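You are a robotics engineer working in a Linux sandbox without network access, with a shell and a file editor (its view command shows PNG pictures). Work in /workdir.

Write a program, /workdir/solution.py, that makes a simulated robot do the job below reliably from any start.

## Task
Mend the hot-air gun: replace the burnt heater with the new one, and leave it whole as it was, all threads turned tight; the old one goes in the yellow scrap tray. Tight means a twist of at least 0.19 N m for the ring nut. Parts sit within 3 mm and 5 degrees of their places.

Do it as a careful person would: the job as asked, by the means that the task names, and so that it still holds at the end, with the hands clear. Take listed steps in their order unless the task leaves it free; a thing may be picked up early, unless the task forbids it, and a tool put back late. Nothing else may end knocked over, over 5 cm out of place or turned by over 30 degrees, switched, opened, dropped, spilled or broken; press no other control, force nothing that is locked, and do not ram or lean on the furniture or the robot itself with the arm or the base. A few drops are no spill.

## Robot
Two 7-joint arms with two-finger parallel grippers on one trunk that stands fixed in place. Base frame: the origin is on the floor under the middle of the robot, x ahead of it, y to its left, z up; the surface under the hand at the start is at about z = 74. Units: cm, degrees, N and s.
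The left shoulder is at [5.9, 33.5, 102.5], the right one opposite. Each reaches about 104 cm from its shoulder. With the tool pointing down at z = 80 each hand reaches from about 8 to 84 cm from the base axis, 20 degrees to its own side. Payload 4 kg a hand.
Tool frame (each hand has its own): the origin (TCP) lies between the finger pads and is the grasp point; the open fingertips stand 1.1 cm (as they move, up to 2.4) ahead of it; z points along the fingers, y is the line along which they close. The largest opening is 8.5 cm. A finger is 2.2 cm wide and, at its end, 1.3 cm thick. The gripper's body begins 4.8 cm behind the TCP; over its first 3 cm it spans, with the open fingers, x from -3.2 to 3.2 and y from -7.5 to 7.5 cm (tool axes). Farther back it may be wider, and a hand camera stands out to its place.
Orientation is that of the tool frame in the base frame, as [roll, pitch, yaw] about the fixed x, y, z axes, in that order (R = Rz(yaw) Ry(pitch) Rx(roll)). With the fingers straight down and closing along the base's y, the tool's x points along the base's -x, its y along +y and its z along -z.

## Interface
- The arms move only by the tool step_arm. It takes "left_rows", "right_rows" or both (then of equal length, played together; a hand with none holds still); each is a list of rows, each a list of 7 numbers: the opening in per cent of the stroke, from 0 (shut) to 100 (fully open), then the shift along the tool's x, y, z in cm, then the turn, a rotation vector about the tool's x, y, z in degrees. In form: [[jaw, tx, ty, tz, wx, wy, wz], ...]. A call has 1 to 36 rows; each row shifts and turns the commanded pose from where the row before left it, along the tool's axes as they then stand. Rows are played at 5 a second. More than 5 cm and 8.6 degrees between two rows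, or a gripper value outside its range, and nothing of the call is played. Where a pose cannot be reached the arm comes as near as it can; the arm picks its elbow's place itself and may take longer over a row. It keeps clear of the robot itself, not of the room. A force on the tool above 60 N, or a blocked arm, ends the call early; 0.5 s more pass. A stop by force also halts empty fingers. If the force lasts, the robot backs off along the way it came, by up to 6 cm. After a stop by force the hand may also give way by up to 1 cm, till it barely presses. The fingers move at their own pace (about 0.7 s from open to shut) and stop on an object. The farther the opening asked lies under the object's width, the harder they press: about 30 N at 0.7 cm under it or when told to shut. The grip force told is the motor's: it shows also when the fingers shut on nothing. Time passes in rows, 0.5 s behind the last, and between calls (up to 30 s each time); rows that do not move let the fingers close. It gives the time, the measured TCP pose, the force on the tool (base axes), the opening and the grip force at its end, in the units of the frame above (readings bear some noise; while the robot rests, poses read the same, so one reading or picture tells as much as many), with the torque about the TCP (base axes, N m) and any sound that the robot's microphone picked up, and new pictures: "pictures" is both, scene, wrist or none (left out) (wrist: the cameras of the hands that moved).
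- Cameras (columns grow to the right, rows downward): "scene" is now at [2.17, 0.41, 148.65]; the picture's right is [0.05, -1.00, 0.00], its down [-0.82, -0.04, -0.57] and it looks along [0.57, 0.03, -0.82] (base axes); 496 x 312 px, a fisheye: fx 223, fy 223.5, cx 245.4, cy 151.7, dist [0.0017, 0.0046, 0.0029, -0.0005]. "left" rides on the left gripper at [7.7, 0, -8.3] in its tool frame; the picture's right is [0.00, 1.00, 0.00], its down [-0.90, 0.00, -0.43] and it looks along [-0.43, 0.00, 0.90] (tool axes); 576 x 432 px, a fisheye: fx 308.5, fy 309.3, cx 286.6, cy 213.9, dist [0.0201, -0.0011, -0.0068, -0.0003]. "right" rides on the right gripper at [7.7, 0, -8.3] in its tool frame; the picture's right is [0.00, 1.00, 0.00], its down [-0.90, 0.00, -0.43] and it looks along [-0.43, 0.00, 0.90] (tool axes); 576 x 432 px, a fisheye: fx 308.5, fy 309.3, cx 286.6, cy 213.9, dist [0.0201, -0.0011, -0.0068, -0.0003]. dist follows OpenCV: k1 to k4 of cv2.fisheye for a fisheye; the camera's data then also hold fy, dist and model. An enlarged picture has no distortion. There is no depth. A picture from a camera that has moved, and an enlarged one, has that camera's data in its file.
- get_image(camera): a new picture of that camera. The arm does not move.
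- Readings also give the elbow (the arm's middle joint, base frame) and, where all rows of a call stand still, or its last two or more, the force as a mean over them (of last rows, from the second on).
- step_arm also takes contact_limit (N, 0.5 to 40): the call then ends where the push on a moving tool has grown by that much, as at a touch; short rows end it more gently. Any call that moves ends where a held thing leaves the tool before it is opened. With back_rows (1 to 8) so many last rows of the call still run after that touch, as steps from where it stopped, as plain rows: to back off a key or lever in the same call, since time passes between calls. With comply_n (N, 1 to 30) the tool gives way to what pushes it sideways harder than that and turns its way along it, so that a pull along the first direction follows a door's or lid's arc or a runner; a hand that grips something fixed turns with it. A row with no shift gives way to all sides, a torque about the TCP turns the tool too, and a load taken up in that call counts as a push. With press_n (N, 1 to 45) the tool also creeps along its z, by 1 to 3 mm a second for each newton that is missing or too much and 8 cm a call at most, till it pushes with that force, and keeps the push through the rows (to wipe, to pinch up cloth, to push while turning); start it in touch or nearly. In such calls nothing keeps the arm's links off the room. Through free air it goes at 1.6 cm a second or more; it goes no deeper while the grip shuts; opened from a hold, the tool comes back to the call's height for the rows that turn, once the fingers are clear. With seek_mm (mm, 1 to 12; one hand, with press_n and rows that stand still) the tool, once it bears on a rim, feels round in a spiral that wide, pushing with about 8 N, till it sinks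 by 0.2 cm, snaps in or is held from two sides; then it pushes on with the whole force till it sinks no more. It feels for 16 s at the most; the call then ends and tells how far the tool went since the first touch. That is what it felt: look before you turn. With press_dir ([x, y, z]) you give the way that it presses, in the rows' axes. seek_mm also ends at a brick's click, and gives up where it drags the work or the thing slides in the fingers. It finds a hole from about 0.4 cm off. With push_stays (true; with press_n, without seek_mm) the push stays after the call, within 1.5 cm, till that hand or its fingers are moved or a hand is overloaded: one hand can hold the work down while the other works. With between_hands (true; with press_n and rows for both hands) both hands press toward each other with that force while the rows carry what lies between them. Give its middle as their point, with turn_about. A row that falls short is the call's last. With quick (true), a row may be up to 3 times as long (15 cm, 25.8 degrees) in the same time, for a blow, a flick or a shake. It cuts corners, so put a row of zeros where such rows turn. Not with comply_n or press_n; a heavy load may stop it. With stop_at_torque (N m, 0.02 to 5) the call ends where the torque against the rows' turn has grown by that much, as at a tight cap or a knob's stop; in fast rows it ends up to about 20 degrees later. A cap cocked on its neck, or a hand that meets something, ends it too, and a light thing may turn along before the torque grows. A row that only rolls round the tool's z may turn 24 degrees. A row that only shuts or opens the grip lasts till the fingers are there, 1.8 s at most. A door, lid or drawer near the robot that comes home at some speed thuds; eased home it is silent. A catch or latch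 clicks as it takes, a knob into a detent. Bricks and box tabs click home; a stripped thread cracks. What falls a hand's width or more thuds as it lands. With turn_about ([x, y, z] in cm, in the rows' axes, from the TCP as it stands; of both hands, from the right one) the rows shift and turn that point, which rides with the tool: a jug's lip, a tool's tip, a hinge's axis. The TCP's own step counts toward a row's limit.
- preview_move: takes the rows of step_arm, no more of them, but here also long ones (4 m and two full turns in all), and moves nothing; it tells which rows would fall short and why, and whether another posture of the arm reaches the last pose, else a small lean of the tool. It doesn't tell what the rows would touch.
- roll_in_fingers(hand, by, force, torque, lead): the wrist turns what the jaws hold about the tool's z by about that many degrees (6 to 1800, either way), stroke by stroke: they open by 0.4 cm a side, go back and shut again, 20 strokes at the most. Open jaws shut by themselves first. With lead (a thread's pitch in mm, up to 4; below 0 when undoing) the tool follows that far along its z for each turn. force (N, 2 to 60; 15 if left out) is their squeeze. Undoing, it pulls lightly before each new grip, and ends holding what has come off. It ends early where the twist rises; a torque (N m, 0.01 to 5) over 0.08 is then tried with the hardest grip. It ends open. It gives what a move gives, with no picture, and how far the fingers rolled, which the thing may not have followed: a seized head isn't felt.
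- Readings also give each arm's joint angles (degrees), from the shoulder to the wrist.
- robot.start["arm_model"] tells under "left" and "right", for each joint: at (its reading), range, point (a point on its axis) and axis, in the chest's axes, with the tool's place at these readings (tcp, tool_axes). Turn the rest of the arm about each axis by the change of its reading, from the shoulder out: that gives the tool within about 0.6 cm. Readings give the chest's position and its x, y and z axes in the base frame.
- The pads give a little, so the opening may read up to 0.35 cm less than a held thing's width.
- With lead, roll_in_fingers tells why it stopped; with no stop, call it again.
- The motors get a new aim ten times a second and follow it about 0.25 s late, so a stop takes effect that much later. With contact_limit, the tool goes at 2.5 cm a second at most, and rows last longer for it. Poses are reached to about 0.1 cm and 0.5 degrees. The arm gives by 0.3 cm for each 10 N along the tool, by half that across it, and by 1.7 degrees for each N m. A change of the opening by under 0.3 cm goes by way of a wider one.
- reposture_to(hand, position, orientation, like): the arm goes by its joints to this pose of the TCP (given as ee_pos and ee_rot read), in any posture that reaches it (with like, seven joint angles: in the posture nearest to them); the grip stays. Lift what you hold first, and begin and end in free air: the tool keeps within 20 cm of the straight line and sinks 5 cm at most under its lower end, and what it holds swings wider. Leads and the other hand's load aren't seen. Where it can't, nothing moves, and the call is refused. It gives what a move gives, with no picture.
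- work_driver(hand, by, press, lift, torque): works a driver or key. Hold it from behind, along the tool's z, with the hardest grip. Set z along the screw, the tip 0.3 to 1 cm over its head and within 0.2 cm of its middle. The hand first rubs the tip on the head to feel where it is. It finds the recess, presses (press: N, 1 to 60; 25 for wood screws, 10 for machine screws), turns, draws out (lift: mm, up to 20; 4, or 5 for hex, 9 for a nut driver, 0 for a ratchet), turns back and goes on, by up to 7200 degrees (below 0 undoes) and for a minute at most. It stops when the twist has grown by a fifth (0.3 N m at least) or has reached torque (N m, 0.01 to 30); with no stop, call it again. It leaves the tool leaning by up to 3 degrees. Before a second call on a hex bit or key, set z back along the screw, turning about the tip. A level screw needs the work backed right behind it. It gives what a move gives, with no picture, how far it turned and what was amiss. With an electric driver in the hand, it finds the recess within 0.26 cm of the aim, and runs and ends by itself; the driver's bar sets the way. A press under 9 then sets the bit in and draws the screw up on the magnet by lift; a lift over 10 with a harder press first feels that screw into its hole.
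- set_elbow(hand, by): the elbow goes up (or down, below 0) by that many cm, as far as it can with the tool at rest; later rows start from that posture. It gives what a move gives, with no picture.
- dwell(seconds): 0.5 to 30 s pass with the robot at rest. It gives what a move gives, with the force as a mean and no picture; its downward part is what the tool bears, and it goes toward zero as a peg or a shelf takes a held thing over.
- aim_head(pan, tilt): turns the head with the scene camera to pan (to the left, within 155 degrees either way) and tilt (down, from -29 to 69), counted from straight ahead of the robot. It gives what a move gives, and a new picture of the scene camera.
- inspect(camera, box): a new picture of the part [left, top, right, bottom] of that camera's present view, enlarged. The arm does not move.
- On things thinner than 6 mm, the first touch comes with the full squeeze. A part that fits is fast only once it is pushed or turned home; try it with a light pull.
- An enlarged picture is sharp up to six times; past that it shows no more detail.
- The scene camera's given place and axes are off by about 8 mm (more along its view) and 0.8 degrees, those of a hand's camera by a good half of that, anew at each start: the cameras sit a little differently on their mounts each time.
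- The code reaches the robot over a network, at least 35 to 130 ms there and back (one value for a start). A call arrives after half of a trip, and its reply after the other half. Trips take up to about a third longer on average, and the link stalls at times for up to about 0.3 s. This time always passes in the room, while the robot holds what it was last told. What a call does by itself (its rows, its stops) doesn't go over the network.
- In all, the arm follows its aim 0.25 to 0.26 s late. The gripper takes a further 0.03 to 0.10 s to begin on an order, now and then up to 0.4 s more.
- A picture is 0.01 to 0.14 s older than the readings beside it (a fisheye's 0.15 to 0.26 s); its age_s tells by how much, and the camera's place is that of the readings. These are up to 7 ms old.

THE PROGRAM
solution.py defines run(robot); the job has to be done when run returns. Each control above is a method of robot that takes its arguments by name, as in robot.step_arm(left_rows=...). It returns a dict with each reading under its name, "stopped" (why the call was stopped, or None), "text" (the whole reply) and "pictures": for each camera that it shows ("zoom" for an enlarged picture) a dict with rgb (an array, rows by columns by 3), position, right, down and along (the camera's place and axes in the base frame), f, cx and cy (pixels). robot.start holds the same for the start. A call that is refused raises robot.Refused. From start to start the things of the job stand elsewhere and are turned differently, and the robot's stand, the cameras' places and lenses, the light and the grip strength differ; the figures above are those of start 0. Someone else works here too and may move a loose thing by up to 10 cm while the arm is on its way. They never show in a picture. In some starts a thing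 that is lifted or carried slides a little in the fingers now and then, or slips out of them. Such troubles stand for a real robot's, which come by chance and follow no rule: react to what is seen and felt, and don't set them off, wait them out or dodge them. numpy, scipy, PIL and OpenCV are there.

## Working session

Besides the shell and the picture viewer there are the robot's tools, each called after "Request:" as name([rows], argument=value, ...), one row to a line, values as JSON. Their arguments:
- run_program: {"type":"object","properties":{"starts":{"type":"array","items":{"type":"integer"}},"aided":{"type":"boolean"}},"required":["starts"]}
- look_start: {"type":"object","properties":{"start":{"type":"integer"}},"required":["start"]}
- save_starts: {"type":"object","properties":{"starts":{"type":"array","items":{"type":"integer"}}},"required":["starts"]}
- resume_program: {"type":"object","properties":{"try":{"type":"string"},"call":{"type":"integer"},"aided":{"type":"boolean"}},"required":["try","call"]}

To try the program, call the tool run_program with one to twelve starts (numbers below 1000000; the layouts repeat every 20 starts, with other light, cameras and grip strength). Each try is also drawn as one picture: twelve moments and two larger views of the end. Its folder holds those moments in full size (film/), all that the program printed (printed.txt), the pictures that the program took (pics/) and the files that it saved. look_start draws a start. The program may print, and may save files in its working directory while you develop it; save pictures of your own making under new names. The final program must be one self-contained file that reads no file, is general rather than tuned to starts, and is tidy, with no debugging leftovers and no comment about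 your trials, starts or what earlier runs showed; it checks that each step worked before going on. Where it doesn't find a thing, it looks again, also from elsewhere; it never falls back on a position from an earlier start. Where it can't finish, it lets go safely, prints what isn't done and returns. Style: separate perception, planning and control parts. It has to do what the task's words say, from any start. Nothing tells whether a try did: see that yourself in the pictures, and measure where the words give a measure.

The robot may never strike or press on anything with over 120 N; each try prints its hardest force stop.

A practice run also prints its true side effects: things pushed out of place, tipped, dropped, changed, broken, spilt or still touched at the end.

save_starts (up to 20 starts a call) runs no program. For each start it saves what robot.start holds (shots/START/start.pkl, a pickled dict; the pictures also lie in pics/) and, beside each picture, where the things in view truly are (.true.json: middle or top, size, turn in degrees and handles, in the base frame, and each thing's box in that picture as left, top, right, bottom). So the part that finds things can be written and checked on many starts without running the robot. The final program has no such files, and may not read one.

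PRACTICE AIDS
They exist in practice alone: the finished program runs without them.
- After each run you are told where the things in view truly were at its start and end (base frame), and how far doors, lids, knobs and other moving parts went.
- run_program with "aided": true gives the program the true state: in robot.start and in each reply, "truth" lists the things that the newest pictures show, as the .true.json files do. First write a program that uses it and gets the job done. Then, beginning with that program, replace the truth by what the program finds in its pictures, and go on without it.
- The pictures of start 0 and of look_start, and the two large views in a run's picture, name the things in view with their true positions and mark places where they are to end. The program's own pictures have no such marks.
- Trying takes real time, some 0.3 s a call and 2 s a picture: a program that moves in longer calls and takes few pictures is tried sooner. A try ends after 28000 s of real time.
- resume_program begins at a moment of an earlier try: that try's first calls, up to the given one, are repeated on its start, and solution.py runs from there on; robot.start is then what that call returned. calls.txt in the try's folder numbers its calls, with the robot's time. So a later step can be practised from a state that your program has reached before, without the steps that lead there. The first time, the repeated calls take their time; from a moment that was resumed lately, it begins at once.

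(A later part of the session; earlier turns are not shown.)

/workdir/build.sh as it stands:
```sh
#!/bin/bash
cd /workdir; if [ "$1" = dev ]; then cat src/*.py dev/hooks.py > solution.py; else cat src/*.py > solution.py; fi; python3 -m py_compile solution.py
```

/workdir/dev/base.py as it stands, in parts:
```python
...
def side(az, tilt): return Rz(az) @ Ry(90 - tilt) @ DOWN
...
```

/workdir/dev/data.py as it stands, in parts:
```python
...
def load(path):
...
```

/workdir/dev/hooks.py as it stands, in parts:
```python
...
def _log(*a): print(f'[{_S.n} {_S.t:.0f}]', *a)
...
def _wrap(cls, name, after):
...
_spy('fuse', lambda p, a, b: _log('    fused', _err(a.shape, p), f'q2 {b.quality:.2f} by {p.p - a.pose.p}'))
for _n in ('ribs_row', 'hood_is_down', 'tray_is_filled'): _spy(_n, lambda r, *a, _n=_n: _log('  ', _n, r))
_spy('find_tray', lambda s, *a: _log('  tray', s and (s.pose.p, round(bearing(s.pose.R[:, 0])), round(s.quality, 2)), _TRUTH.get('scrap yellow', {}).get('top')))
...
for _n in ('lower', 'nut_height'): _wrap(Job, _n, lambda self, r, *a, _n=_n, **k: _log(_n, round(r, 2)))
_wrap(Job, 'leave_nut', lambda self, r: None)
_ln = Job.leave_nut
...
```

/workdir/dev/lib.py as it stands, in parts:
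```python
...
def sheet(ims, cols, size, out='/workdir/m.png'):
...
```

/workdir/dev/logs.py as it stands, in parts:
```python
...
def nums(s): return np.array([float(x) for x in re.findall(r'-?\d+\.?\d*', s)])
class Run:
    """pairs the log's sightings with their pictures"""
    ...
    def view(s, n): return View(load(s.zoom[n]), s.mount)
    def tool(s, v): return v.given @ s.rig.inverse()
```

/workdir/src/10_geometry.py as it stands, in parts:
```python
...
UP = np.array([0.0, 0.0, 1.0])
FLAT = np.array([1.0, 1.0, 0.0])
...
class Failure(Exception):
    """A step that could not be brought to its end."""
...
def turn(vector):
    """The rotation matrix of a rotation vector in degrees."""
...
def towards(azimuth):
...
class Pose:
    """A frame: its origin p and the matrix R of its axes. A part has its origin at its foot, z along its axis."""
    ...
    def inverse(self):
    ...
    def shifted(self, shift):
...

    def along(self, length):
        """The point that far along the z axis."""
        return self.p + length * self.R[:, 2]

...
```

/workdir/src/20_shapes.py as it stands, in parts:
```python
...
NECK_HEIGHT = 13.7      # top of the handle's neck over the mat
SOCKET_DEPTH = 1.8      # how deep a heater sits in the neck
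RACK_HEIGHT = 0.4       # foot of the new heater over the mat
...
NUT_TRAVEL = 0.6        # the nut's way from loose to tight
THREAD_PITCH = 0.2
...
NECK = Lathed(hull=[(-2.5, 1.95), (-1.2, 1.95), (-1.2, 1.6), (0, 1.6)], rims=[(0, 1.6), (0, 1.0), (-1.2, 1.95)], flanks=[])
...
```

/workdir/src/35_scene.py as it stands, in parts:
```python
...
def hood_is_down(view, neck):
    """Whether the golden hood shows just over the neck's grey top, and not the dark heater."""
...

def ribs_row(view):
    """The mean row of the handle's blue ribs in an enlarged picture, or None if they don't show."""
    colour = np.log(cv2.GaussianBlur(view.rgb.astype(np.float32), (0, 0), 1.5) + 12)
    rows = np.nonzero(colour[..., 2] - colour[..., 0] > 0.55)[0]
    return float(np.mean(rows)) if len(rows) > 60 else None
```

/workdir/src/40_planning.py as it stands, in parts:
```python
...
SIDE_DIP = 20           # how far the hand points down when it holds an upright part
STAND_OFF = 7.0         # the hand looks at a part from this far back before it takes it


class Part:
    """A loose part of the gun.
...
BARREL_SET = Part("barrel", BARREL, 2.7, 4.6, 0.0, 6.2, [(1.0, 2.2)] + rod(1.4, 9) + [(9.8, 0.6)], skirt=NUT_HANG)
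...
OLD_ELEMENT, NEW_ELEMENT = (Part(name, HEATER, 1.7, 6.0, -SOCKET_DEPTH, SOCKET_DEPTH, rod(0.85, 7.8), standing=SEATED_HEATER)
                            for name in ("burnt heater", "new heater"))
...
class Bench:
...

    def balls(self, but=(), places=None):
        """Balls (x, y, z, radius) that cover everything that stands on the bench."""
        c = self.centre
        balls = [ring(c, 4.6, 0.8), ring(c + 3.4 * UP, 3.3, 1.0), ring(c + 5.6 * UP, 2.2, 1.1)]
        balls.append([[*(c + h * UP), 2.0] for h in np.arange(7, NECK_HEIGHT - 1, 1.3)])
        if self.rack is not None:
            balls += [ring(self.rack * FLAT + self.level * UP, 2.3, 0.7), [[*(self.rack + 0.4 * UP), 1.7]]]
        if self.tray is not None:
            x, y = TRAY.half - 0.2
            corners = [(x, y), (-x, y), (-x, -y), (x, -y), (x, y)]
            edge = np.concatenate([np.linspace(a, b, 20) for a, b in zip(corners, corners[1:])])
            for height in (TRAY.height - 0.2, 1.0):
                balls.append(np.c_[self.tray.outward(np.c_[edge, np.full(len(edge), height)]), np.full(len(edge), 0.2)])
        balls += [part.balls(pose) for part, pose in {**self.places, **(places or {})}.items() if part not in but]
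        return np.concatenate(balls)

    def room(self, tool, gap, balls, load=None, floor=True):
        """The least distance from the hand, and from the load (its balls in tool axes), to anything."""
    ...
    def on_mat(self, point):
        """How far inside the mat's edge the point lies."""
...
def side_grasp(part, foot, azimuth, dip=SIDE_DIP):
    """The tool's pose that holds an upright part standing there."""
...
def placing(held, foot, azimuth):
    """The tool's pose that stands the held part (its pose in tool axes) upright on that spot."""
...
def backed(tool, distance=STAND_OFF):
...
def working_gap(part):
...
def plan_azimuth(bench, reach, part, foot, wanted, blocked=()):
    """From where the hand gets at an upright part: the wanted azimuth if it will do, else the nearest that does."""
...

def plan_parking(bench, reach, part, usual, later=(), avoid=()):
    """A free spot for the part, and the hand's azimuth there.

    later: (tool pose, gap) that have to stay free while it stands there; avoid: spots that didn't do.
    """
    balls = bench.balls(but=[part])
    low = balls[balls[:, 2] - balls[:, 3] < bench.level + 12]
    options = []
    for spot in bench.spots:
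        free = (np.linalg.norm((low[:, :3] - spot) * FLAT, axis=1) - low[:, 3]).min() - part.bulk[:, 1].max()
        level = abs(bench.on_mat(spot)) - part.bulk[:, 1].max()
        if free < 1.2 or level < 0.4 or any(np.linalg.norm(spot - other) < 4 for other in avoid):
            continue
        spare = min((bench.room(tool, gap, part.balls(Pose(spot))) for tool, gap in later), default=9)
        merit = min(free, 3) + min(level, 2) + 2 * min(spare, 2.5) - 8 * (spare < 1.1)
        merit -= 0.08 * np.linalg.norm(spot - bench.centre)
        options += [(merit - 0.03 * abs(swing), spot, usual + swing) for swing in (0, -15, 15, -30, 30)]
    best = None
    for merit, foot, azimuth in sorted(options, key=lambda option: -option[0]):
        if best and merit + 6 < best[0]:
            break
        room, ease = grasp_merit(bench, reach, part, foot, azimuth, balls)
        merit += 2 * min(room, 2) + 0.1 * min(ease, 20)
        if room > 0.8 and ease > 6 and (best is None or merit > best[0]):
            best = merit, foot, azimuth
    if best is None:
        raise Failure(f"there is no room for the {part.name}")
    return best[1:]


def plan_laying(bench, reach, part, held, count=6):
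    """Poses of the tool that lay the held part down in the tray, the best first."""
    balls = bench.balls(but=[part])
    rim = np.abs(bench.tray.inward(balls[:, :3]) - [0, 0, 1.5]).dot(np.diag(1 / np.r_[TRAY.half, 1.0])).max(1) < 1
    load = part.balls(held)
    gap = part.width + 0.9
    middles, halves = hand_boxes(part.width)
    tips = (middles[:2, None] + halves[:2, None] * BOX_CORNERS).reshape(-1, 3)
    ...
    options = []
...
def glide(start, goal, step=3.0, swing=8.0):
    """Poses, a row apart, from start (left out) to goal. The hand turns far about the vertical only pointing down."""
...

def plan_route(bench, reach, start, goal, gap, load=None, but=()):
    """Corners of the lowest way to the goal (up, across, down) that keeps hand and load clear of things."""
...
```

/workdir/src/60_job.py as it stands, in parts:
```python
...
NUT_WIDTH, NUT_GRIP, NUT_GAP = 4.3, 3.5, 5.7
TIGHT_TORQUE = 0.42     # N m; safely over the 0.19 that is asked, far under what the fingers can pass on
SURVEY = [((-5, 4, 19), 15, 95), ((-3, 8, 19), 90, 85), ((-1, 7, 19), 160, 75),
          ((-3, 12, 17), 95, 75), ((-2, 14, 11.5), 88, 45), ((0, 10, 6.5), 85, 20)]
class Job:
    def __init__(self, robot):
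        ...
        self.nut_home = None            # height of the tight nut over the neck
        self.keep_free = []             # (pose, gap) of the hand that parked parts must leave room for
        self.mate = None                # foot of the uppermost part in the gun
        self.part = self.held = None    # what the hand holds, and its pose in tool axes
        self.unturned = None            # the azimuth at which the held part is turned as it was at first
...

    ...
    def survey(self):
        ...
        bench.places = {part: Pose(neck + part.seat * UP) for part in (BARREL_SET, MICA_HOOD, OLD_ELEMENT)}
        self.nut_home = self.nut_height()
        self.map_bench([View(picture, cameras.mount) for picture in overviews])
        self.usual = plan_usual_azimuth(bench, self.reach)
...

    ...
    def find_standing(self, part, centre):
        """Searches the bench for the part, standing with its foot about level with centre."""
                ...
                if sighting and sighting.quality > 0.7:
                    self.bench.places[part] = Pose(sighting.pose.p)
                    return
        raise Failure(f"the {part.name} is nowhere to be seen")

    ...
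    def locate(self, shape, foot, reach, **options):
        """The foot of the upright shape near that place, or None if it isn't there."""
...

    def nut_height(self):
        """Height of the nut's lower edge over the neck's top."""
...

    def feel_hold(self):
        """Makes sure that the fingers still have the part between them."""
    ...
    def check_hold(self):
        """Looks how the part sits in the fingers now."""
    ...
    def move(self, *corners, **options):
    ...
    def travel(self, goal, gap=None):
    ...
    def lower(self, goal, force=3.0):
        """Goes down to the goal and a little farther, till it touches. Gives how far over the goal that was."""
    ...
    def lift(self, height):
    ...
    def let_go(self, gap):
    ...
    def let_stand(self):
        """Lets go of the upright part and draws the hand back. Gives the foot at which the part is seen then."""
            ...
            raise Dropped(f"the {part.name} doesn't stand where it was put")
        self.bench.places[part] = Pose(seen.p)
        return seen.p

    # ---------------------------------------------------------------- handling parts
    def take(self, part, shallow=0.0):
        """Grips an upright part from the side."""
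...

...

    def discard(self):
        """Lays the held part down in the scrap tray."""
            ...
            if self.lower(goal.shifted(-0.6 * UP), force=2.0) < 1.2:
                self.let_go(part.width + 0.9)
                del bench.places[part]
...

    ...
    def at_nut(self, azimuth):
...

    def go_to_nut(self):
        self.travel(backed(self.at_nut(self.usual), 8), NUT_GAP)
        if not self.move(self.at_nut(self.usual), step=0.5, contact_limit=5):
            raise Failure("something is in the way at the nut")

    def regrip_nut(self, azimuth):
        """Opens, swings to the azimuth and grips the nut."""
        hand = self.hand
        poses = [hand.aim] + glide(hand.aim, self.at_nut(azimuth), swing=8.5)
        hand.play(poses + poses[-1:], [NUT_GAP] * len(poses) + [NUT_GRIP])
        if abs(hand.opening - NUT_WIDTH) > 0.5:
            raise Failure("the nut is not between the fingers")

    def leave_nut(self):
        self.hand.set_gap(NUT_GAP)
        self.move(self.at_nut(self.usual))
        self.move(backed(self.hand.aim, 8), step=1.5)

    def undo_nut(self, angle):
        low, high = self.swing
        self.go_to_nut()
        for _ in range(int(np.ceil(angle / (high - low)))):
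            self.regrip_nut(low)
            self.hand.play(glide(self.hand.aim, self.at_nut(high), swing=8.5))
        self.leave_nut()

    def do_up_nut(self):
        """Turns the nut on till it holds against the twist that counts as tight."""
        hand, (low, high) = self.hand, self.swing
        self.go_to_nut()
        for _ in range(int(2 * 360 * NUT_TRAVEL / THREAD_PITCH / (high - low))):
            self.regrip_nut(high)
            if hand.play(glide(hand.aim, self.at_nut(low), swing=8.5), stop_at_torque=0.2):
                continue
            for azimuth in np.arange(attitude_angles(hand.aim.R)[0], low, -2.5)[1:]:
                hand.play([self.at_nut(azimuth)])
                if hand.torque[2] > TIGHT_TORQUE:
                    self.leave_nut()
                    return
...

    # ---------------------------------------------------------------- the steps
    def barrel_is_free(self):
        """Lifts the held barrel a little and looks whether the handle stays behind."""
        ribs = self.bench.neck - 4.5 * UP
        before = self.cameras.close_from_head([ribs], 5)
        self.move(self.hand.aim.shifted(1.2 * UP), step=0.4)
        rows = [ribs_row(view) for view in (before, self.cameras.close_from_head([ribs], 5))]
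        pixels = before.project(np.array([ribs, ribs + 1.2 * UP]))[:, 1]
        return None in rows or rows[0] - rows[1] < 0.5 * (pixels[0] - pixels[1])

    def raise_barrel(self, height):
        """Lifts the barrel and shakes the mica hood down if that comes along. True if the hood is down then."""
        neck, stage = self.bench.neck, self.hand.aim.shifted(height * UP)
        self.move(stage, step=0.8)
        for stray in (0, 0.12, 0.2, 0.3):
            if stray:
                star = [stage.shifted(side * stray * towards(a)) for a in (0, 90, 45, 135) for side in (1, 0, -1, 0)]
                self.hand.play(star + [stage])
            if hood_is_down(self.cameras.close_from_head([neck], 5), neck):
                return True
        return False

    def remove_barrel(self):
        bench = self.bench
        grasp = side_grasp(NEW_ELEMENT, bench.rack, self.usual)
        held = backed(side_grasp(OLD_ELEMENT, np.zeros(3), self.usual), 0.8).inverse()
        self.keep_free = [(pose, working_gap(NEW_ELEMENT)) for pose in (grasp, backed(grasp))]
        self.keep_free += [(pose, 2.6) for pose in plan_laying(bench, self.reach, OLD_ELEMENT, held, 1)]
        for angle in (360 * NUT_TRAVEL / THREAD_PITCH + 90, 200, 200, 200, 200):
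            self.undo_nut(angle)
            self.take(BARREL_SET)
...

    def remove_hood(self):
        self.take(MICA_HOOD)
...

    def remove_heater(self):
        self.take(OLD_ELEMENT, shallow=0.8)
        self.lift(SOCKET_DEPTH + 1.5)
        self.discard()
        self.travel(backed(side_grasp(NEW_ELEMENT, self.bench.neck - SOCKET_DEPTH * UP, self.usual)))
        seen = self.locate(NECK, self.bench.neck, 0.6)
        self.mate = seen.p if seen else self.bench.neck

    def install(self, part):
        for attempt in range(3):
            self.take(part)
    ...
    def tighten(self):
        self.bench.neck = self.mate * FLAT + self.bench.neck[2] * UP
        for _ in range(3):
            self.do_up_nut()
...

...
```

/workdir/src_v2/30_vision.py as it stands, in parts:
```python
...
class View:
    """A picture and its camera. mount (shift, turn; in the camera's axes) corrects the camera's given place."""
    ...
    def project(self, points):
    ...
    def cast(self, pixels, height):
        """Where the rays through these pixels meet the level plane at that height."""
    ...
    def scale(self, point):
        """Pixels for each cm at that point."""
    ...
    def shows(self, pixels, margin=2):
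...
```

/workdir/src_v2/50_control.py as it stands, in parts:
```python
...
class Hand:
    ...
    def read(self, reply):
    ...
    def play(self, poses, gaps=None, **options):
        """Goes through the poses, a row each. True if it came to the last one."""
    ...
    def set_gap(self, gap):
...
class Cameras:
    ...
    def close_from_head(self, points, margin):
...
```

View /workdir/m.png

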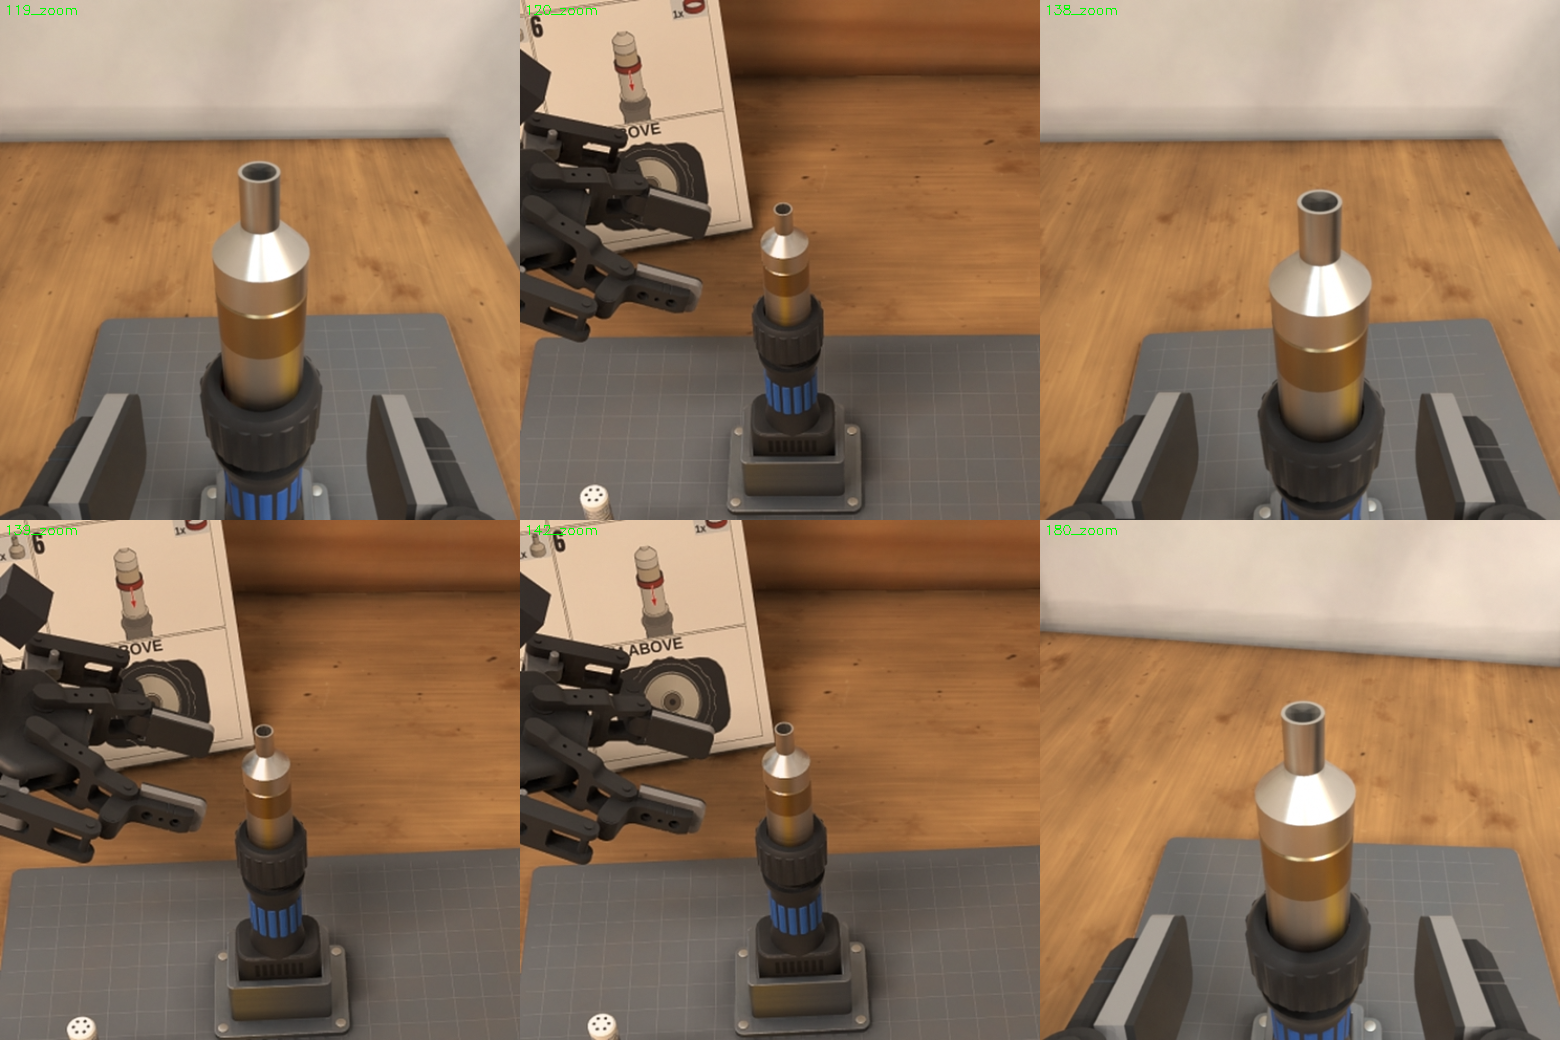

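```bash
cd /workdir && python3 - <<'EOF'
def sub(path, old, new):
    s = open(path).read(); assert s.count(old) == 1, (path, old, s.count(old)); open(path, 'w').write(s.replace(old, new))
def between(path, a, b, new):
    s = open(path).read(); i = s.index(a); j = s.index(b) if b else len(s); assert i < j; open(path, 'w').write(s[:i] + new + s[j:])
G, S, P, J = 'src/10_geometry.py', 'src/35_scene.py', 'src/40_planning.py', 'src/60_job.py'

sub(G, '''    def along(self, length):''', '''    def turned(self, vector, point):
        """The pose turned by that rotation vector about the point."""
        R = turn(vector)
        return Pose(point + R @ (self.p - point), R @ self.R)

    def along(self, length):''')

between(S, "def ribs_row(view):", None, '''def find_ribs(view, height):
    """The point at that height over which the handle's blue ribs show in an enlarged picture, or None."""
    colour = np.log(cv2.GaussianBlur(view.rgb.astype(np.float32), (0, 0), 2.5) + 12)
    blue = cv2.morphologyEx((colour[..., 2] - colour[..., 0] > 0.55).astype(np.uint8), cv2.MORPH_CLOSE, np.ones((7, 7)))
    count, _, stats, middles = cv2.connectedComponentsWithStats(blue)
    if count < 2:
        return None
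    largest = 1 + stats[1:, cv2.CC_STAT_AREA].argmax()
    point = view.cast(middles[largest], height)
    return point if 2 < stats[largest, cv2.CC_STAT_AREA] / view.scale(point) ** 2 < 12 else None
''')

sub(P, '''    def balls(self, but=(), places=None):''', '''    def note(self, part, foot):
        """Notes where the part stands. If it sits in the gun, that also tells where the gun is now."""
        if foot[2] > self.level + NECK_HEIGHT / 2:
            self.move_gun(foot)
        self.places[part] = Pose(foot)

    def move_gun(self, point):
        """Puts the gun's axis through the point. If that is far off, the board has been pushed with all that is on it."""
        shift = (point - self.neck) * FLAT
        pushed = np.linalg.norm(shift) > 0.6
        for part, pose in self.places.items():
            if pose.p[2] > self.level + NECK_HEIGHT / 2 or (pushed and self.on_mat(pose.p) > 0):
                self.places[part] = pose.shifted(shift)
        self.neck = self.neck + shift
        if pushed:
            self.spots = ([spot + shift for spot in self.spots if self.on_mat(spot) > 0]
                          + [spot for spot in self.spots if max(self.on_mat(spot), self.on_mat(spot - shift)) < 0])
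            self.mat, self.tray, self.rack = np.float32(self.mat + shift[:2]), self.tray.shifted(shift), self.rack + shift

    def balls(self, but=()):''')
sub(P, "for part, pose in {**self.places, **(places or {})}.items() if part not in but]", "for part, pose in self.places.items() if part not in but]")
sub(P, '''def plan_parking(bench, reach, part, usual, later=(), avoid=()):
    """A free spot for the part, and the hand's azimuth there.

    later: (tool pose, gap) that have to stay free while it stands there; avoid: spots that didn't do.
    """
    balls = bench.balls(but=[part])
''', '''def plan_parking(bench, reach, part, usual, avoid=()):
    """A free spot for the part, and the hand's azimuth there.

    It leaves the hand room at the new heater and in the tray. avoid: spots that didn't do.
    """
    grasp = side_grasp(NEW_ELEMENT, bench.rack, usual)
    burnt = backed(side_grasp(OLD_ELEMENT, np.zeros(3), usual), SHALLOW).inverse()
    later = [(pose, working_gap(NEW_ELEMENT)) for pose in (grasp, backed(grasp))]
    later += [(pose, OLD_ELEMENT.width + LAYING_PLAY) for pose in plan_laying(bench, reach, OLD_ELEMENT, burnt, 1)]
    balls = bench.balls(but=[part])
''')
sub(P, "spare = min((bench.room(tool, gap, part.balls(Pose(spot))) for tool, gap in later), default=9)",
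       "spare = min(bench.room(tool, gap, part.balls(Pose(spot))) for tool, gap in later)")
sub(P, "    gap = part.width + 0.9\n", "    gap = part.width + LAYING_PLAY\n")
sub(P, '''STAND_OFF = 7.0         # the hand looks at a part from this far back before it takes it
''', '''STAND_OFF = 7.0         # the hand looks at a part from this far back before it takes it
SHALLOW = 0.8           # the burnt heater is held this far out to the fingertips, to be laid down flat
LAYING_PLAY = 0.9       # how far the fingers open in the tray
''')
sub(P, '''def plan_route(bench''', '''def plan_wiggles(tool):
    """Ways to twist and to rock the held barrel about its axis, each a list of poses; the gentler ones first."""
    pivot = tool.p - 3 * UP
    for twist, rock in ((2, 2.0), (3, 3.0)):
        steps = [*range(1, twist), *range(twist, -twist, -1), *range(-twist, 1)]
        yield [tool.turned(7.5 * step * UP, pivot) for step in steps]
        yield [tool.turned(rock * towards(azimuth), pivot) for azimuth in range(0, 720, 45)] + [tool]


def plan_route(bench''')

sub(J, '''        self.keep_free = []             # (pose, gap) of the hand that parked parts must leave room for
        self.mate = None                # foot of the uppermost part in the gun
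''', '''        self.ribs = None                # where the handle's ribs show, counted from the neck
''')
sub(J, '''        self.nut_home = self.nut_height()
''', '''        self.nut_home, self.ribs = self.nut_height(), self.see_ribs() - neck
''')
sub(J, '''                    self.bench.places[part] = Pose(sighting.pose.p)
                    return
''', '''                    return self.bench.note(part, sighting.pose.p)
''')
sub(J, '''    def nut_height(self):''', '''    def see_ribs(self):
        """Where the head's camera sees the handle's ribs."""
        expected = self.bench.neck - RIBS_DEPTH * UP
        for margin in (5, 15, 10):
            seen = find_ribs(self.cameras.close_from_head([expected], margin), expected[2])
            if seen is not None and np.linalg.norm(seen - expected) < margin - 2:
                return seen
        raise Failure("the gun's handle is nowhere to be seen")

    def watch_gun(self):
        """Follows the gun if it has been pushed since the hand's camera last saw it."""
        neck = self.see_ribs() - self.ribs
        if np.linalg.norm(neck - self.bench.neck) > 0.7:
            self.bench.move_gun(neck)

    def nut_height(self):''')
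sub('src/20_shapes.py', "SOCKET_DEPTH = 1.8 ", "RIBS_DEPTH = 4.5        # middle of the handle's blue ribs under the neck's top\nSOCKET_DEPTH = 1.8 ")
sub(J, '''        self.bench.places[part] = Pose(seen.p)
        return seen.p
''', '''        self.bench.note(part, seen.p)
        return seen.p
''')
between(J, "    def take(self, part, shallow=0.0):", "    def discard(self):", '''    def face(self, part, gap, wanted, blocked=()):
        """Brings the open hand before an upright part and looks exactly where that stands. Gives the hand's azimuth."""
        bench = self.bench
        for _ in range(5):
            foot = bench.places[part].p
            azimuth = plan_azimuth(bench, self.reach, part, foot, wanted, blocked)
            self.travel(backed(side_grasp(part, foot, azimuth)), gap)
            seen = self.locate(part.standing, foot, 1.5)
            if not seen:
                self.find_standing(part, bench.centre * FLAT + foot[2] * UP)
                continue
            bench.note(part, seen.p)
            if np.linalg.norm(seen.p - foot) < 0.8:
                return azimuth
        raise Failure(f"the {part.name} isn't seen clearly")

    def take(self, part, shallow=0.0):
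        """Grips an upright part from the side."""
        hand, bench = self.hand, self.bench
        turned, blocked = self.turns.get(part, 0), []
        for _ in range(5):
            azimuth = self.face(part, working_gap(part), self.usual + turned, blocked)
            grasp = backed(side_grasp(part, bench.places[part].p, azimuth), shallow)
            if self.move(grasp, step=0.5, contact_limit=4):
                hand.set_gap(part.width - 0.8)
                if abs(hand.opening - part.width) < 0.4:
                    self.part, self.held = part, hand.pose.inverse() @ bench.places.pop(part)
                    self.held.p[1], self.unturned = 0, azimuth - turned
                    return
                hand.set_gap(working_gap(part))
            elif hand.reply["stopped"]:
                blocked.append(azimuth)
            self.move(backed(grasp))
        raise Failure(f"the {part.name} could not be gripped")

    def park(self):
        """Stands the held part on a free spot."""
        part, tried = self.part, []
        for _ in range(4):
            spot, azimuth = plan_parking(self.bench, self.reach, part, self.usual, tried)
            hover = (part.skirt + 1.8) * UP
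            self.travel(placing(self.held, spot + hover, azimuth))
            self.check_hold()
            goal = placing(self.held, spot, azimuth)
            self.move(goal.shifted(hover))
            if abs(self.lower(goal)) < 0.45:
                self.turns[part] = azimuth - self.unturned
                self.let_stand()
                return
            tried.append(spot)
            self.lift(3)
        raise Failure(f"the {part.name} could not be set down")

    def fit(self):
        """Slides the held part down into or over what is on top of the gun. True if it sits there then."""
        part, hand, bench = self.part, self.hand, self.bench
        hover = (part.engage + part.skirt + 1.0) * UP
        azimuth = plan_azimuth(bench, self.reach, part, bench.neck + part.seat * UP, self.unturned)
        self.turns[part] = azimuth - self.unturned
        self.travel(placing(self.held, bench.neck + part.seat * UP + hover, azimuth))
        for attempt in range(10):
            self.check_hold()
            self.watch_gun()
            home = bench.neck + part.seat * UP
            trial = 0.0 if attempt < 2 else 0.12 + 0.1 * (attempt > 5)
            goal = placing(self.held, home + trial * towards(90 * attempt + 45 * (attempt > 5)), azimuth)
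            self.move(goal.shifted(hover), step=0.5)
            left = self.lower(goal)
            if 0.25 < left < part.engage - 0.7:
                left = self.lower(Pose(hand.aim.p * FLAT + goal.p[2] * UP, hand.aim.R), force=6.0)
            if left < 0.25 and hand.reply["stopped"]:
                return abs(self.let_stand()[2] - home[2]) < 0.3
            self.move(Pose(hand.aim.p * FLAT + (goal.p + hover)[2] * UP, hand.aim.R), step=1.0)
        raise Failure(f"the {part.name} doesn't go into its place")

''')
sub(J, "self.let_go(part.width + 0.9)", "self.let_go(part.width + LAYING_PLAY)")
between(J, "    def go_to_nut(self):", "    def do_up_nut(self):", '''    def go_to_nut(self):
        for _ in range(3):
            self.face(BARREL_SET, NUT_GAP, self.usual)
            self.travel(backed(self.at_nut(self.usual)))
            if self.move(self.at_nut(self.usual), step=0.5, contact_limit=5):
                return
            self.move(backed(self.hand.aim), step=1.5)
        raise Failure("something is in the way at the nut")

    def leave_nut(self):
        self.hand.set_gap(NUT_GAP)
        self.move(self.at_nut(self.usual))
        self.move(backed(self.hand.aim, 8), step=1.5)

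    def regrip_nut(self, azimuth):
        """Opens, swings to the azimuth and grips the nut."""
        hand = self.hand
        for _ in range(3):
            poses = [hand.aim] + glide(hand.aim, self.at_nut(azimuth), swing=8.5)
            hand.play(poses + poses[-1:], [NUT_GAP] * len(poses) + [NUT_GRIP])
            if abs(hand.opening - NUT_WIDTH) < 0.5:
                return
            self.leave_nut()
            self.go_to_nut()
        raise Failure("the nut is not between the fingers")

    def undo_nut(self, angle):
        hand, (low, high) = self.hand, self.swing
        self.go_to_nut()
        for _ in range(int(np.ceil(angle / (high - low)))):
            self.regrip_nut(low)
            hand.play(glide(hand.aim, self.at_nut(high), swing=8.5))
            if hand.torque[2] < -DRAGGING_TORQUE:
                self.leave_nut()
                self.go_to_nut()
        self.leave_nut()

''')
sub(J, '''SURVEY = [''', '''DRAGGING_TORQUE = 0.7   # N m; a nut that binds this hard may drag the board along, so the gun is looked for anew
SURVEY = [''')
between(J, "    def barrel_is_free(self):", "    def remove_hood(self):", '''    def barrel_is_free(self):
        """Lifts the held barrel a little and looks whether the handle stays behind."""
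        before = self.see_ribs()
        self.move(self.hand.aim.shifted(1.2 * UP), step=0.4)
        return np.linalg.norm(self.see_ribs() - before) < 0.5

    def raise_barrel(self, height):
        """Lifts the barrel, and wiggles it as long as the mica hood is wedged in it. True if the hood is down then."""
        neck, stage = self.bench.neck, self.hand.aim.shifted(height * UP)
        for poses in [glide(self.hand.aim, stage, 0.8) + [stage]] + 4 * list(plan_wiggles(stage)):
            self.hand.play(poses)
            self.feel_hold()
            if hood_is_down(self.cameras.close_from_head([neck], 5), neck):
                return True
        return False

    def remove_barrel(self):
        for angle in (360 * NUT_TRAVEL / THREAD_PITCH + 90, 200, 200, 200, 200):
            self.undo_nut(angle)
            self.take(BARREL_SET)
            seated = self.hand.aim
            if self.barrel_is_free() and self.raise_barrel(3.2) and self.raise_barrel(4.0):
                self.lift(0.6)
                return self.park()
            self.lower(seated)
            self.let_stand()
        raise Failure("the barrel doesn't come off")

''')
sub(J, "self.take(OLD_ELEMENT, shallow=0.8)", "self.take(OLD_ELEMENT, SHALLOW)")
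sub(J, '''        self.travel(backed(side_grasp(NEW_ELEMENT, self.bench.neck - SOCKET_DEPTH * UP, self.usual)))
        seen = self.locate(NECK, self.bench.neck, 0.6)
        self.mate = seen.p if seen else self.bench.neck
''', '''        self.travel(backed(side_grasp(NEW_ELEMENT, self.bench.neck - SOCKET_DEPTH * UP, self.usual)))
        self.watch_gun()
        seen = self.locate(NECK, self.bench.neck, 0.6)
        if seen:
            self.bench.move_gun(seen.p)
''')
sub(J, '''        self.bench.neck = self.mate * FLAT + self.bench.neck[2] * UP
''', '')
sub('dev/hooks.py', "('ribs_row', 'hood_is_down'", "('hood_is_down'")
sub('dev/hooks.py', "_wrap(Job, 'leave_nut'", "_wrap(Job, 'see_ribs', lambda self, r: _log('  ribs', r - self.bench.neck - (0 if self.ribs is None else self.ribs)))\n_wrap(Job, 'leave_nut'")
EOF
./build.sh dev; cat > dev/t_ribs.py <<'EOF'
from logs import *
from pic import pics
for d in sorted(glob.glob('/workdir/runs/020_*')+glob.glob('/workdir/runs/017_start[123]*')):
    try: R=Run(d)
    except Exception: continue
    l=[l for l in R.log if 'survey mount' in l][0]; hm=nums(l.split('head')[1])[:6]
    out=[]
    for n,f in R.zoom.items():
        p=load(f)
        if p['position'][0]>10: continue
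        v=View(p,hm); e=R.neck-4.5*UP
        if not v.shows(v.project(e),50): continue
        r=find_ribs(v,e[2]); out.append([np.nan]*2 if r is None else (r-e)[:2])
    out=np.array(out); print(d[-14:], len(out), int(np.isnan(out[:,0]).sum()), np.nanmedian(out,0), np.nanmin(out,0), np.nanmax(out,0))
EOF
cd dev; python3 t_ribs.py
```

```text
/017_start1016 18 0 [-1.23  0.19] [-1.26  0.17] [-1.18  0.32]
s/017_start103 16 0 [-1.28  0.03] [-1.31 -0.01] [-1.23  0.09]
ns/017_start13 16 1 [-1.11  0.07] [-1.16  0.01] [-1.06  0.11]
ns/017_start17 11 1 [2.28 0.27] [-1.39  0.11] [6.04 0.63]
ns/017_start18 11 0 [-1.23  0.16] [-1.29  0.13] [-1.2   0.23]
ns/017_start19 16 0 [-1.21  0.02] [-1.25 -0.  ] [-1.16  0.05]
uns/017_start2 17 0 [-1.18  0.34] [-1.23  0.3 ] [-1.16  0.44]
ns/017_start21 17 0 [-1.21  0.18] [-1.26  0.14] [-1.18  0.3 ]
ns/017_start26 16 0 [-1.22 -0.02] [-1.26 -0.06] [-1.19  0.04]
ns/017_start34 16 0 [-1.17  0.25] [-1.2   0.23] [-1.13  0.29]
ns/020_start17 40 5 [-1.24  1.55] [-1.99  0.09] [1.75 2.02]
ns/020_start18 18 0 [-1.24  0.17] [-1.31  0.14] [-1.18  0.29]
ns/020_start29 17 0 [-1.27  0.17] [-1.31  0.16] [-1.23  0.24]
ns/020_start30 17 1 [-1.23  0.14] [-1.26  0.1 ] [-1.19  0.17]
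ns/020_start31 19 0 [-1.19  0.01] [-1.22 -0.01] [-1.16  0.07]
ns/020_start36 17 0 [-1.32  0.24] [-1.35  0.2 ] [-1.25  0.34]
ns/020_start39 28 0 [-1.23  0.03] [-1.28 -0.01] [-1.18  0.05]
ns/020_start40 25 0 [-1.23  0.28] [-1.31  0.1 ] [-1.2   0.33]
ns/020_start43 17 1 [-1.36  0.05] [-1.39  0.02] [-1.31  0.1 ]
ns/020_start44 17 0 [-1.19  0.17] [-1.23  0.11] [-1.15  0.25]
ns/020_start45 17 1 [-1.2   0.29] [-1.22  0.27] [-1.19  0.3 ]
ns/020_start52 17 0 [-1.24 -0.01] [-1.29 -0.03] [-1.21  0.02]
```

```bash
cd /workdir/dev; cat > t_ribs2.py <<'EOF'
from logs import *
ims=[]
for d in sorted(glob.glob('/workdir/runs/020_*')+glob.glob('/workdir/runs/017_start[123]*')):
    try: R=Run(d)
    except Exception: continue
    l=[l for l in R.log if 'survey mount' in l][0]; hm=nums(l.split('head')[1])[:6]
    out=[]
    for n,f in R.zoom.items():
        p=load(f)
        if p['position'][0]>10: continue
        v=View(p,hm); e=R.neck-4.5*UP
        if not v.shows(v.project(e),50): continue
        colour = np.log(cv2.GaussianBlur(v.rgb.astype(np.float32), (0, 0), 2.5) + 12); b=colour[...,2]-colour[...,0]
        blue = cv2.morphologyEx((b > 0.55).astype(np.uint8), cv2.MORPH_CLOSE, np.ones((7, 7)))
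        c,_,st,_=cv2.connectedComponentsWithStats(blue); a=st[1:,4].max()/v.scale(e)**2 if c>1 else 0
        out.append((a, b.max(), np.percentile(b,90), v.scale(e)))
        if find_ribs(v,e[2]) is None and len(ims)<8 and '17' != d[-2:]:
            im=v.rgb[...,::-1].copy(); cv2.putText(im,f'{d[-7:]}:{n} {a:.1f}',(5,30),0,1,(0,255,0),2); ims.append(im)
    out=np.array(out); print(d[-14:], 'area', out[0,0].round(1), np.sort(out[1:,0])[[0,1,-1]], 'max', out[1:,1].min().round(2), 'p90', out[1:,2].max().round(2), 'scale', out[:2,3])
sheet(ims,4,330)
EOF
python3 t_ribs2.py
```

```text
/017_start1016 area 2.8 [3.87 3.88 4.08] max 0.8 p90 0.09 scale [ 6.73 15.18]
s/017_start103 area 2.3 [3.5  3.58 3.7 ] max 0.78 p90 0.04 scale [ 6.88 15.6 ]
ns/017_start13 area 1.3 [2.59 2.86 3.04] max 0.68 p90 -0.03 scale [ 6.58 14.66]
ns/017_start17 area 0.7 [2.2  2.29 3.93] max 0.65 p90 -0.11 scale [ 6.67 14.99]
ns/017_start18 area 2.6 [3.47 3.53 3.63] max 0.82 p90 0.04 scale [ 7.2  16.77]
ns/017_start19 area 3.1 [4.16 4.16 4.38] max 0.81 p90 0.05 scale [ 6.54 14.61]
uns/017_start2 area 2.1 [3.39 3.48 3.63] max 0.76 p90 0.03 scale [ 6.87 15.42]
ns/017_start21 area 2.6 [3.46 3.58 3.74] max 0.85 p90 0.08 scale [ 7.   16.06]
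ns/017_start26 area 4.1 [4.88 4.88 4.97] max 0.89 p90 0.16 scale [ 6.56 14.68]
ns/017_start34 area 2.0 [3.36 3.39 3.51] max 0.76 p90 -0.03 scale [ 6.83 15.35]
ns/020_start17 area 0.8 [1.02 1.73 2.78] max 0.61 p90 -0.11 scale [ 6.65 14.82]
ns/020_start18 area 2.5 [3.4  3.51 3.63] max 0.82 p90 0.04 scale [ 7.18 16.66]
ns/020_start29 area 2.2 [3.37 3.45 3.56] max 0.75 p90 -0.02 scale [ 6.94 15.64]
ns/020_start30 area 1.3 [2.93 2.97 3.19] max 0.72 p90 -0.04 scale [ 6.81 15.59]
ns/020_start31 area 3.8 [4.46 4.5  4.58] max 0.9 p90 0.15 scale [ 6.72 15.42]
ns/020_start36 area 2.9 [3.92 4.08 4.22] max 0.84 p90 0.08 scale [ 6.77 15.27]
ns/020_start39 area 2.3 [3.71 3.74 3.92] max 0.78 p90 0.01 scale [ 6.55 14.59]
ns/020_start40 area 2.6 [3.56 3.61 3.81] max 0.77 p90 0.04 scale [ 6.75 15.31]
ns/020_start43 area 1.0 [2.71 2.73 2.87] max 0.69 p90 -0.06 scale [ 6.8  15.37]
ns/020_start44 area 2.5 [3.74 3.76 3.9 ] max 0.74 p90 -0.02 scale [ 6.37 14.09]
ns/020_start45 area 1.5 [3.25 3.25 3.39] max 0.75 p90 -0.02 scale [ 6.87 15.35]
ns/020_start52 area 3.0 [3.69 3.74 3.85] max 0.86 p90 0.1 scale [ 7.07 16.16]
```

View /workdir/m.png

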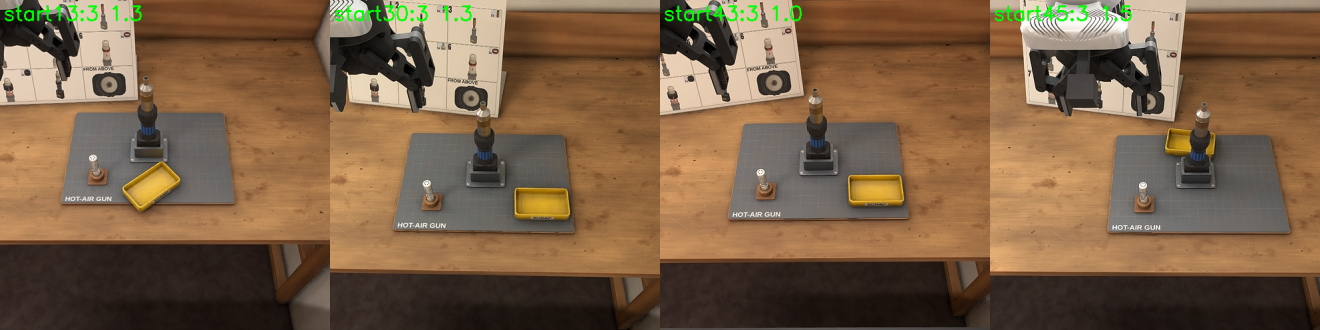

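```bash
cd /workdir && python3 - <<'EOF'
def between(path, a, b, new):
    s = open(path).read(); i = s.index(a); j = s.index(b) if b else len(s); assert i < j; open(path, 'w').write(s[:i] + new + s[j:])
between('src/35_scene.py', "def find_ribs(", None, '''def find_ribs(view, expected):
    """The point, level with the expected one, at which the handle's blue ribs show in an enlarged picture; or None."""
    scale = view.scale(expected)
    colour = np.log(cv2.GaussianBlur(view.rgb.astype(np.float32), (0, 0), 0.17 * scale) + 12)
    blueness = colour[..., 2] - colour[..., 0]
    blue = blueness > np.percentile(blueness, 92) + 0.4
    _, _, stats, middles = cv2.connectedComponentsWithStats(blue.astype(np.uint8))
    areas = stats[:, cv2.CC_STAT_AREA] / scale ** 2
    points = view.cast(middles[(areas > 2) & (areas < 10)], expected[2])
    return min(points, key=lambda point: np.linalg.norm(point - expected), default=None)
''')
between('src/60_job.py', "    def see_ribs(self):", "    def watch_gun(self):", '''    def see_ribs(self):
        """Where the head's camera sees the handle's ribs."""
        expected = self.bench.neck - RIBS_DEPTH * UP
        for margin in (14, 20, 28):
            seen = find_ribs(self.cameras.close_from_head([expected], margin), expected)
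            if seen is not None:
                return seen
        raise Failure("the gun's handle is nowhere to be seen")

''')
EOF
sed -i 's/find_ribs(v,e\[2\])/find_ribs(v,e)/' dev/t_ribs.py; ./build.sh dev; cd dev; python3 t_ribs.py
```

```text
/017_start1016 18 0 [-1.21  0.18] [-1.25  0.16] [-1.12  0.27]
s/017_start103 16 0 [-1.24 -0.02] [-1.27 -0.04] [-1.18  0.05]
ns/017_start13 16 0 [-1.03 -0.  ] [-1.07 -0.03] [-0.99  0.07]
ns/017_start17 11 0 [-1.18  0.05] [-1.25 -0.04] [6.13 0.51]
ns/017_start18 11 0 [-1.2   0.13] [-1.22  0.11] [-1.17  0.19]
ns/017_start19 16 0 [-1.17  0.  ] [-1.2  -0.01] [-1.12  0.03]
uns/017_start2 17 0 [-1.15  0.3 ] [-1.2   0.28] [-1.09  0.34]
ns/017_start21 17 0 [-1.19  0.16] [-1.24  0.12] [-1.14  0.23]
ns/017_start26 16 0 [-1.22 -0.02] [-1.25 -0.05] [-1.15  0.03]
ns/017_start34 16 0 [-1.15  0.19] [-1.16  0.18] [-1.11  0.26]
ns/020_start17 40 0 [-1.12  1.37] [-1.86 -0.06] [1.9  1.84]
ns/020_start18 18 0 [-1.21  0.14] [-1.23  0.11] [-1.15  0.28]
ns/020_start29 17 0 [-1.23  0.14] [-1.27  0.11] [-1.18  0.17]
ns/020_start30 17 0 [-1.15  0.04] [-1.25 -0.01] [-1.12  0.13]
ns/020_start31 19 0 [-1.19  0.02] [-1.22 -0.01] [-1.16  0.05]
ns/020_start36 17 0 [-1.31  0.22] [-1.33  0.19] [-1.21  0.26]
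ns/020_start39 28 0 [-1.17  0.  ] [-1.23 -0.05] [-1.12  0.04]
ns/020_start40 25 0 [-1.2   0.25] [-1.28  0.07] [-1.13  0.29]
ns/020_start43 17 0 [-1.28 -0.02] [-1.31 -0.04] [-1.23  0.03]
ns/020_start44 17 0 [-1.15  0.12] [-1.19  0.07] [-1.09  0.17]
ns/020_start45 17 0 [-1.18  0.23] [-1.22  0.22] [-1.16  0.27]
ns/020_start52 17 0 [-1.24 -0.01] [-1.26 -0.04] [-1.2   0.01]
```

```bash
cd /workdir && cat > dev/digest.py <<'EOF'
import glob,re,sys,numpy as np
for f in sorted(glob.glob(f'/workdir/runs/{sys.argv[1]}_*/log.txt')):
    L=open(f).read().split('\n'); num=lambda s: np.array([float(x) for x in re.findall(r'-?\d+\.?\d*', s)])
    held=[(np.linalg.norm(num(l.split('slid')[1])), float(l.split(' q ')[1].split()[0])) for l in L if ' held ' in l and 'slid' in l] or [(0,1)]
    see=[float(l.split(' q ')[1].split()[0]) for l in L if '  see ' in l]
    low=[l.split()[-1] for l in L if '] lower' in l]
    hood=''.join(l.split()[-1][0] for l in L if 'hood_is_down' in l)
    tw=[l.split()[-1] for l in L if '] twist' in l]; nh=[l.split()[-1] for l in L if 'nut_height' in l]
    ribs=max([np.linalg.norm(num(l.split('ribs')[1])) for l in L if '  ribs ' in l][1:] or [0])
    print(f.split('/')[-2][9:], f'slid {max(h[0] for h in held):.2f} qh {min(h[1] for h in held):.2f} qs {min(see):.2f}/{len(see)} ribs {ribs:.2f}', hood, 'low', ' '.join(low), 'tw', ' '.join(tw), 'nut', ' '.join(nh), 'takes', sum('] take' in l for l in L), [l[:12] for l in L if l and not l.startswith('[')])
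EOF
python3 dev/digest.py 020
```

```text
17 slid 0.00 qh 1.00 qs 0.79/18 ribs 0.00 FFFFFFFFFFFFFFFF low 0.03 -0.03 0.03 -0.12 -0.1 tw -0.03 -0.92 -1.11 -0.06 -0.08 nut -0.8 takes 5 ['Stopped: the']
18 slid 0.28 qh 0.87 qs 0.84/18 ribs 0.00 FTT low -0.09 -0.15 0.77 -0.14 -0.11 1.27 -0.11 tw 0.01 0.54 nut -0.78 -0.81 takes 6 ['The gun is m']
29 slid 0.31 qh 0.84 qs 0.85/18 ribs 0.00 TT low -0.22 -0.3 0.56 -0.2 -0.21 -0.22 tw 0.0 0.5 nut -0.83 -0.83 takes 6 ['The gun is m']
30 slid 0.27 qh 0.84 qs 0.83/18 ribs 0.00 TT low -0.06 -0.13 0.66 -0.01 -0.05 -0.08 tw 0.02 0.89 nut -0.8 -0.89 takes 6 ['The gun is m']
31 slid 0.17 qh 0.81 qs 0.74/18 ribs 0.00 TT low 0.01 -0.06 0.82 1.67 1.7 0.04 0.06 0.05 tw -0.06 0.57 nut -0.78 -0.9 takes 6 ['The gun is m']
36 slid 0.18 qh 0.79 qs 0.82/18 ribs 0.00 TT low 0.04 -0.03 0.61 -0.05 -0.04 0.0 tw -0.03 0.61 nut -0.85 -0.96 takes 6 ['The gun is m']
39 slid 0.29 qh 0.82 qs 0.75/20 ribs 0.00 FFFFFFFTT low -0.07 0.08 0.02 0.68 0.06 0.05 0.06 tw 0.0 -0.02 0.54 nut -0.77 -0.75 takes 7 ['The gun is m']
40 slid 0.19 qh 0.81 qs 0.75/20 ribs 0.00 FFFFTT low 0.01 -0.03 -0.1 0.57 -0.03 -0.06 2.09 -0.03 tw 0.02 -0.02 0.54 nut -0.84 -0.89 takes 7 ['The gun is m']
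43 slid 0.14 qh 0.83 qs 0.85/18 ribs 0.00 TT low 0.14 0.05 0.69 0.1 0.12 0.15 tw -0.01 0.61 nut -0.71 -0.63 takes 6 ['The gun is m']
44 slid 0.21 qh 0.83 qs 0.81/18 ribs 0.00 TT low -0.06 -0.13 0.61 -0.1 -0.04 -0.06 tw -0.03 0.49 nut -0.79 -0.79 takes 6 ['The gun is m']
45 slid 0.25 qh 0.85 qs 0.85/18 ribs 0.00 TT low -0.02 -0.05 0.61 0.08 0.03 -0.02 tw 0.04 0.69 nut -0.78 -0.78 takes 6 ['The gun is m']
52 slid 0.19 qh 0.85 qs 0.84/18 ribs 0.00 TT low -0.05 -0.09 0.49 -0.08 -0.06 -0.09 tw -0.02 0.9 nut -0.82 -0.9 takes 6 ['The gun is m']
```

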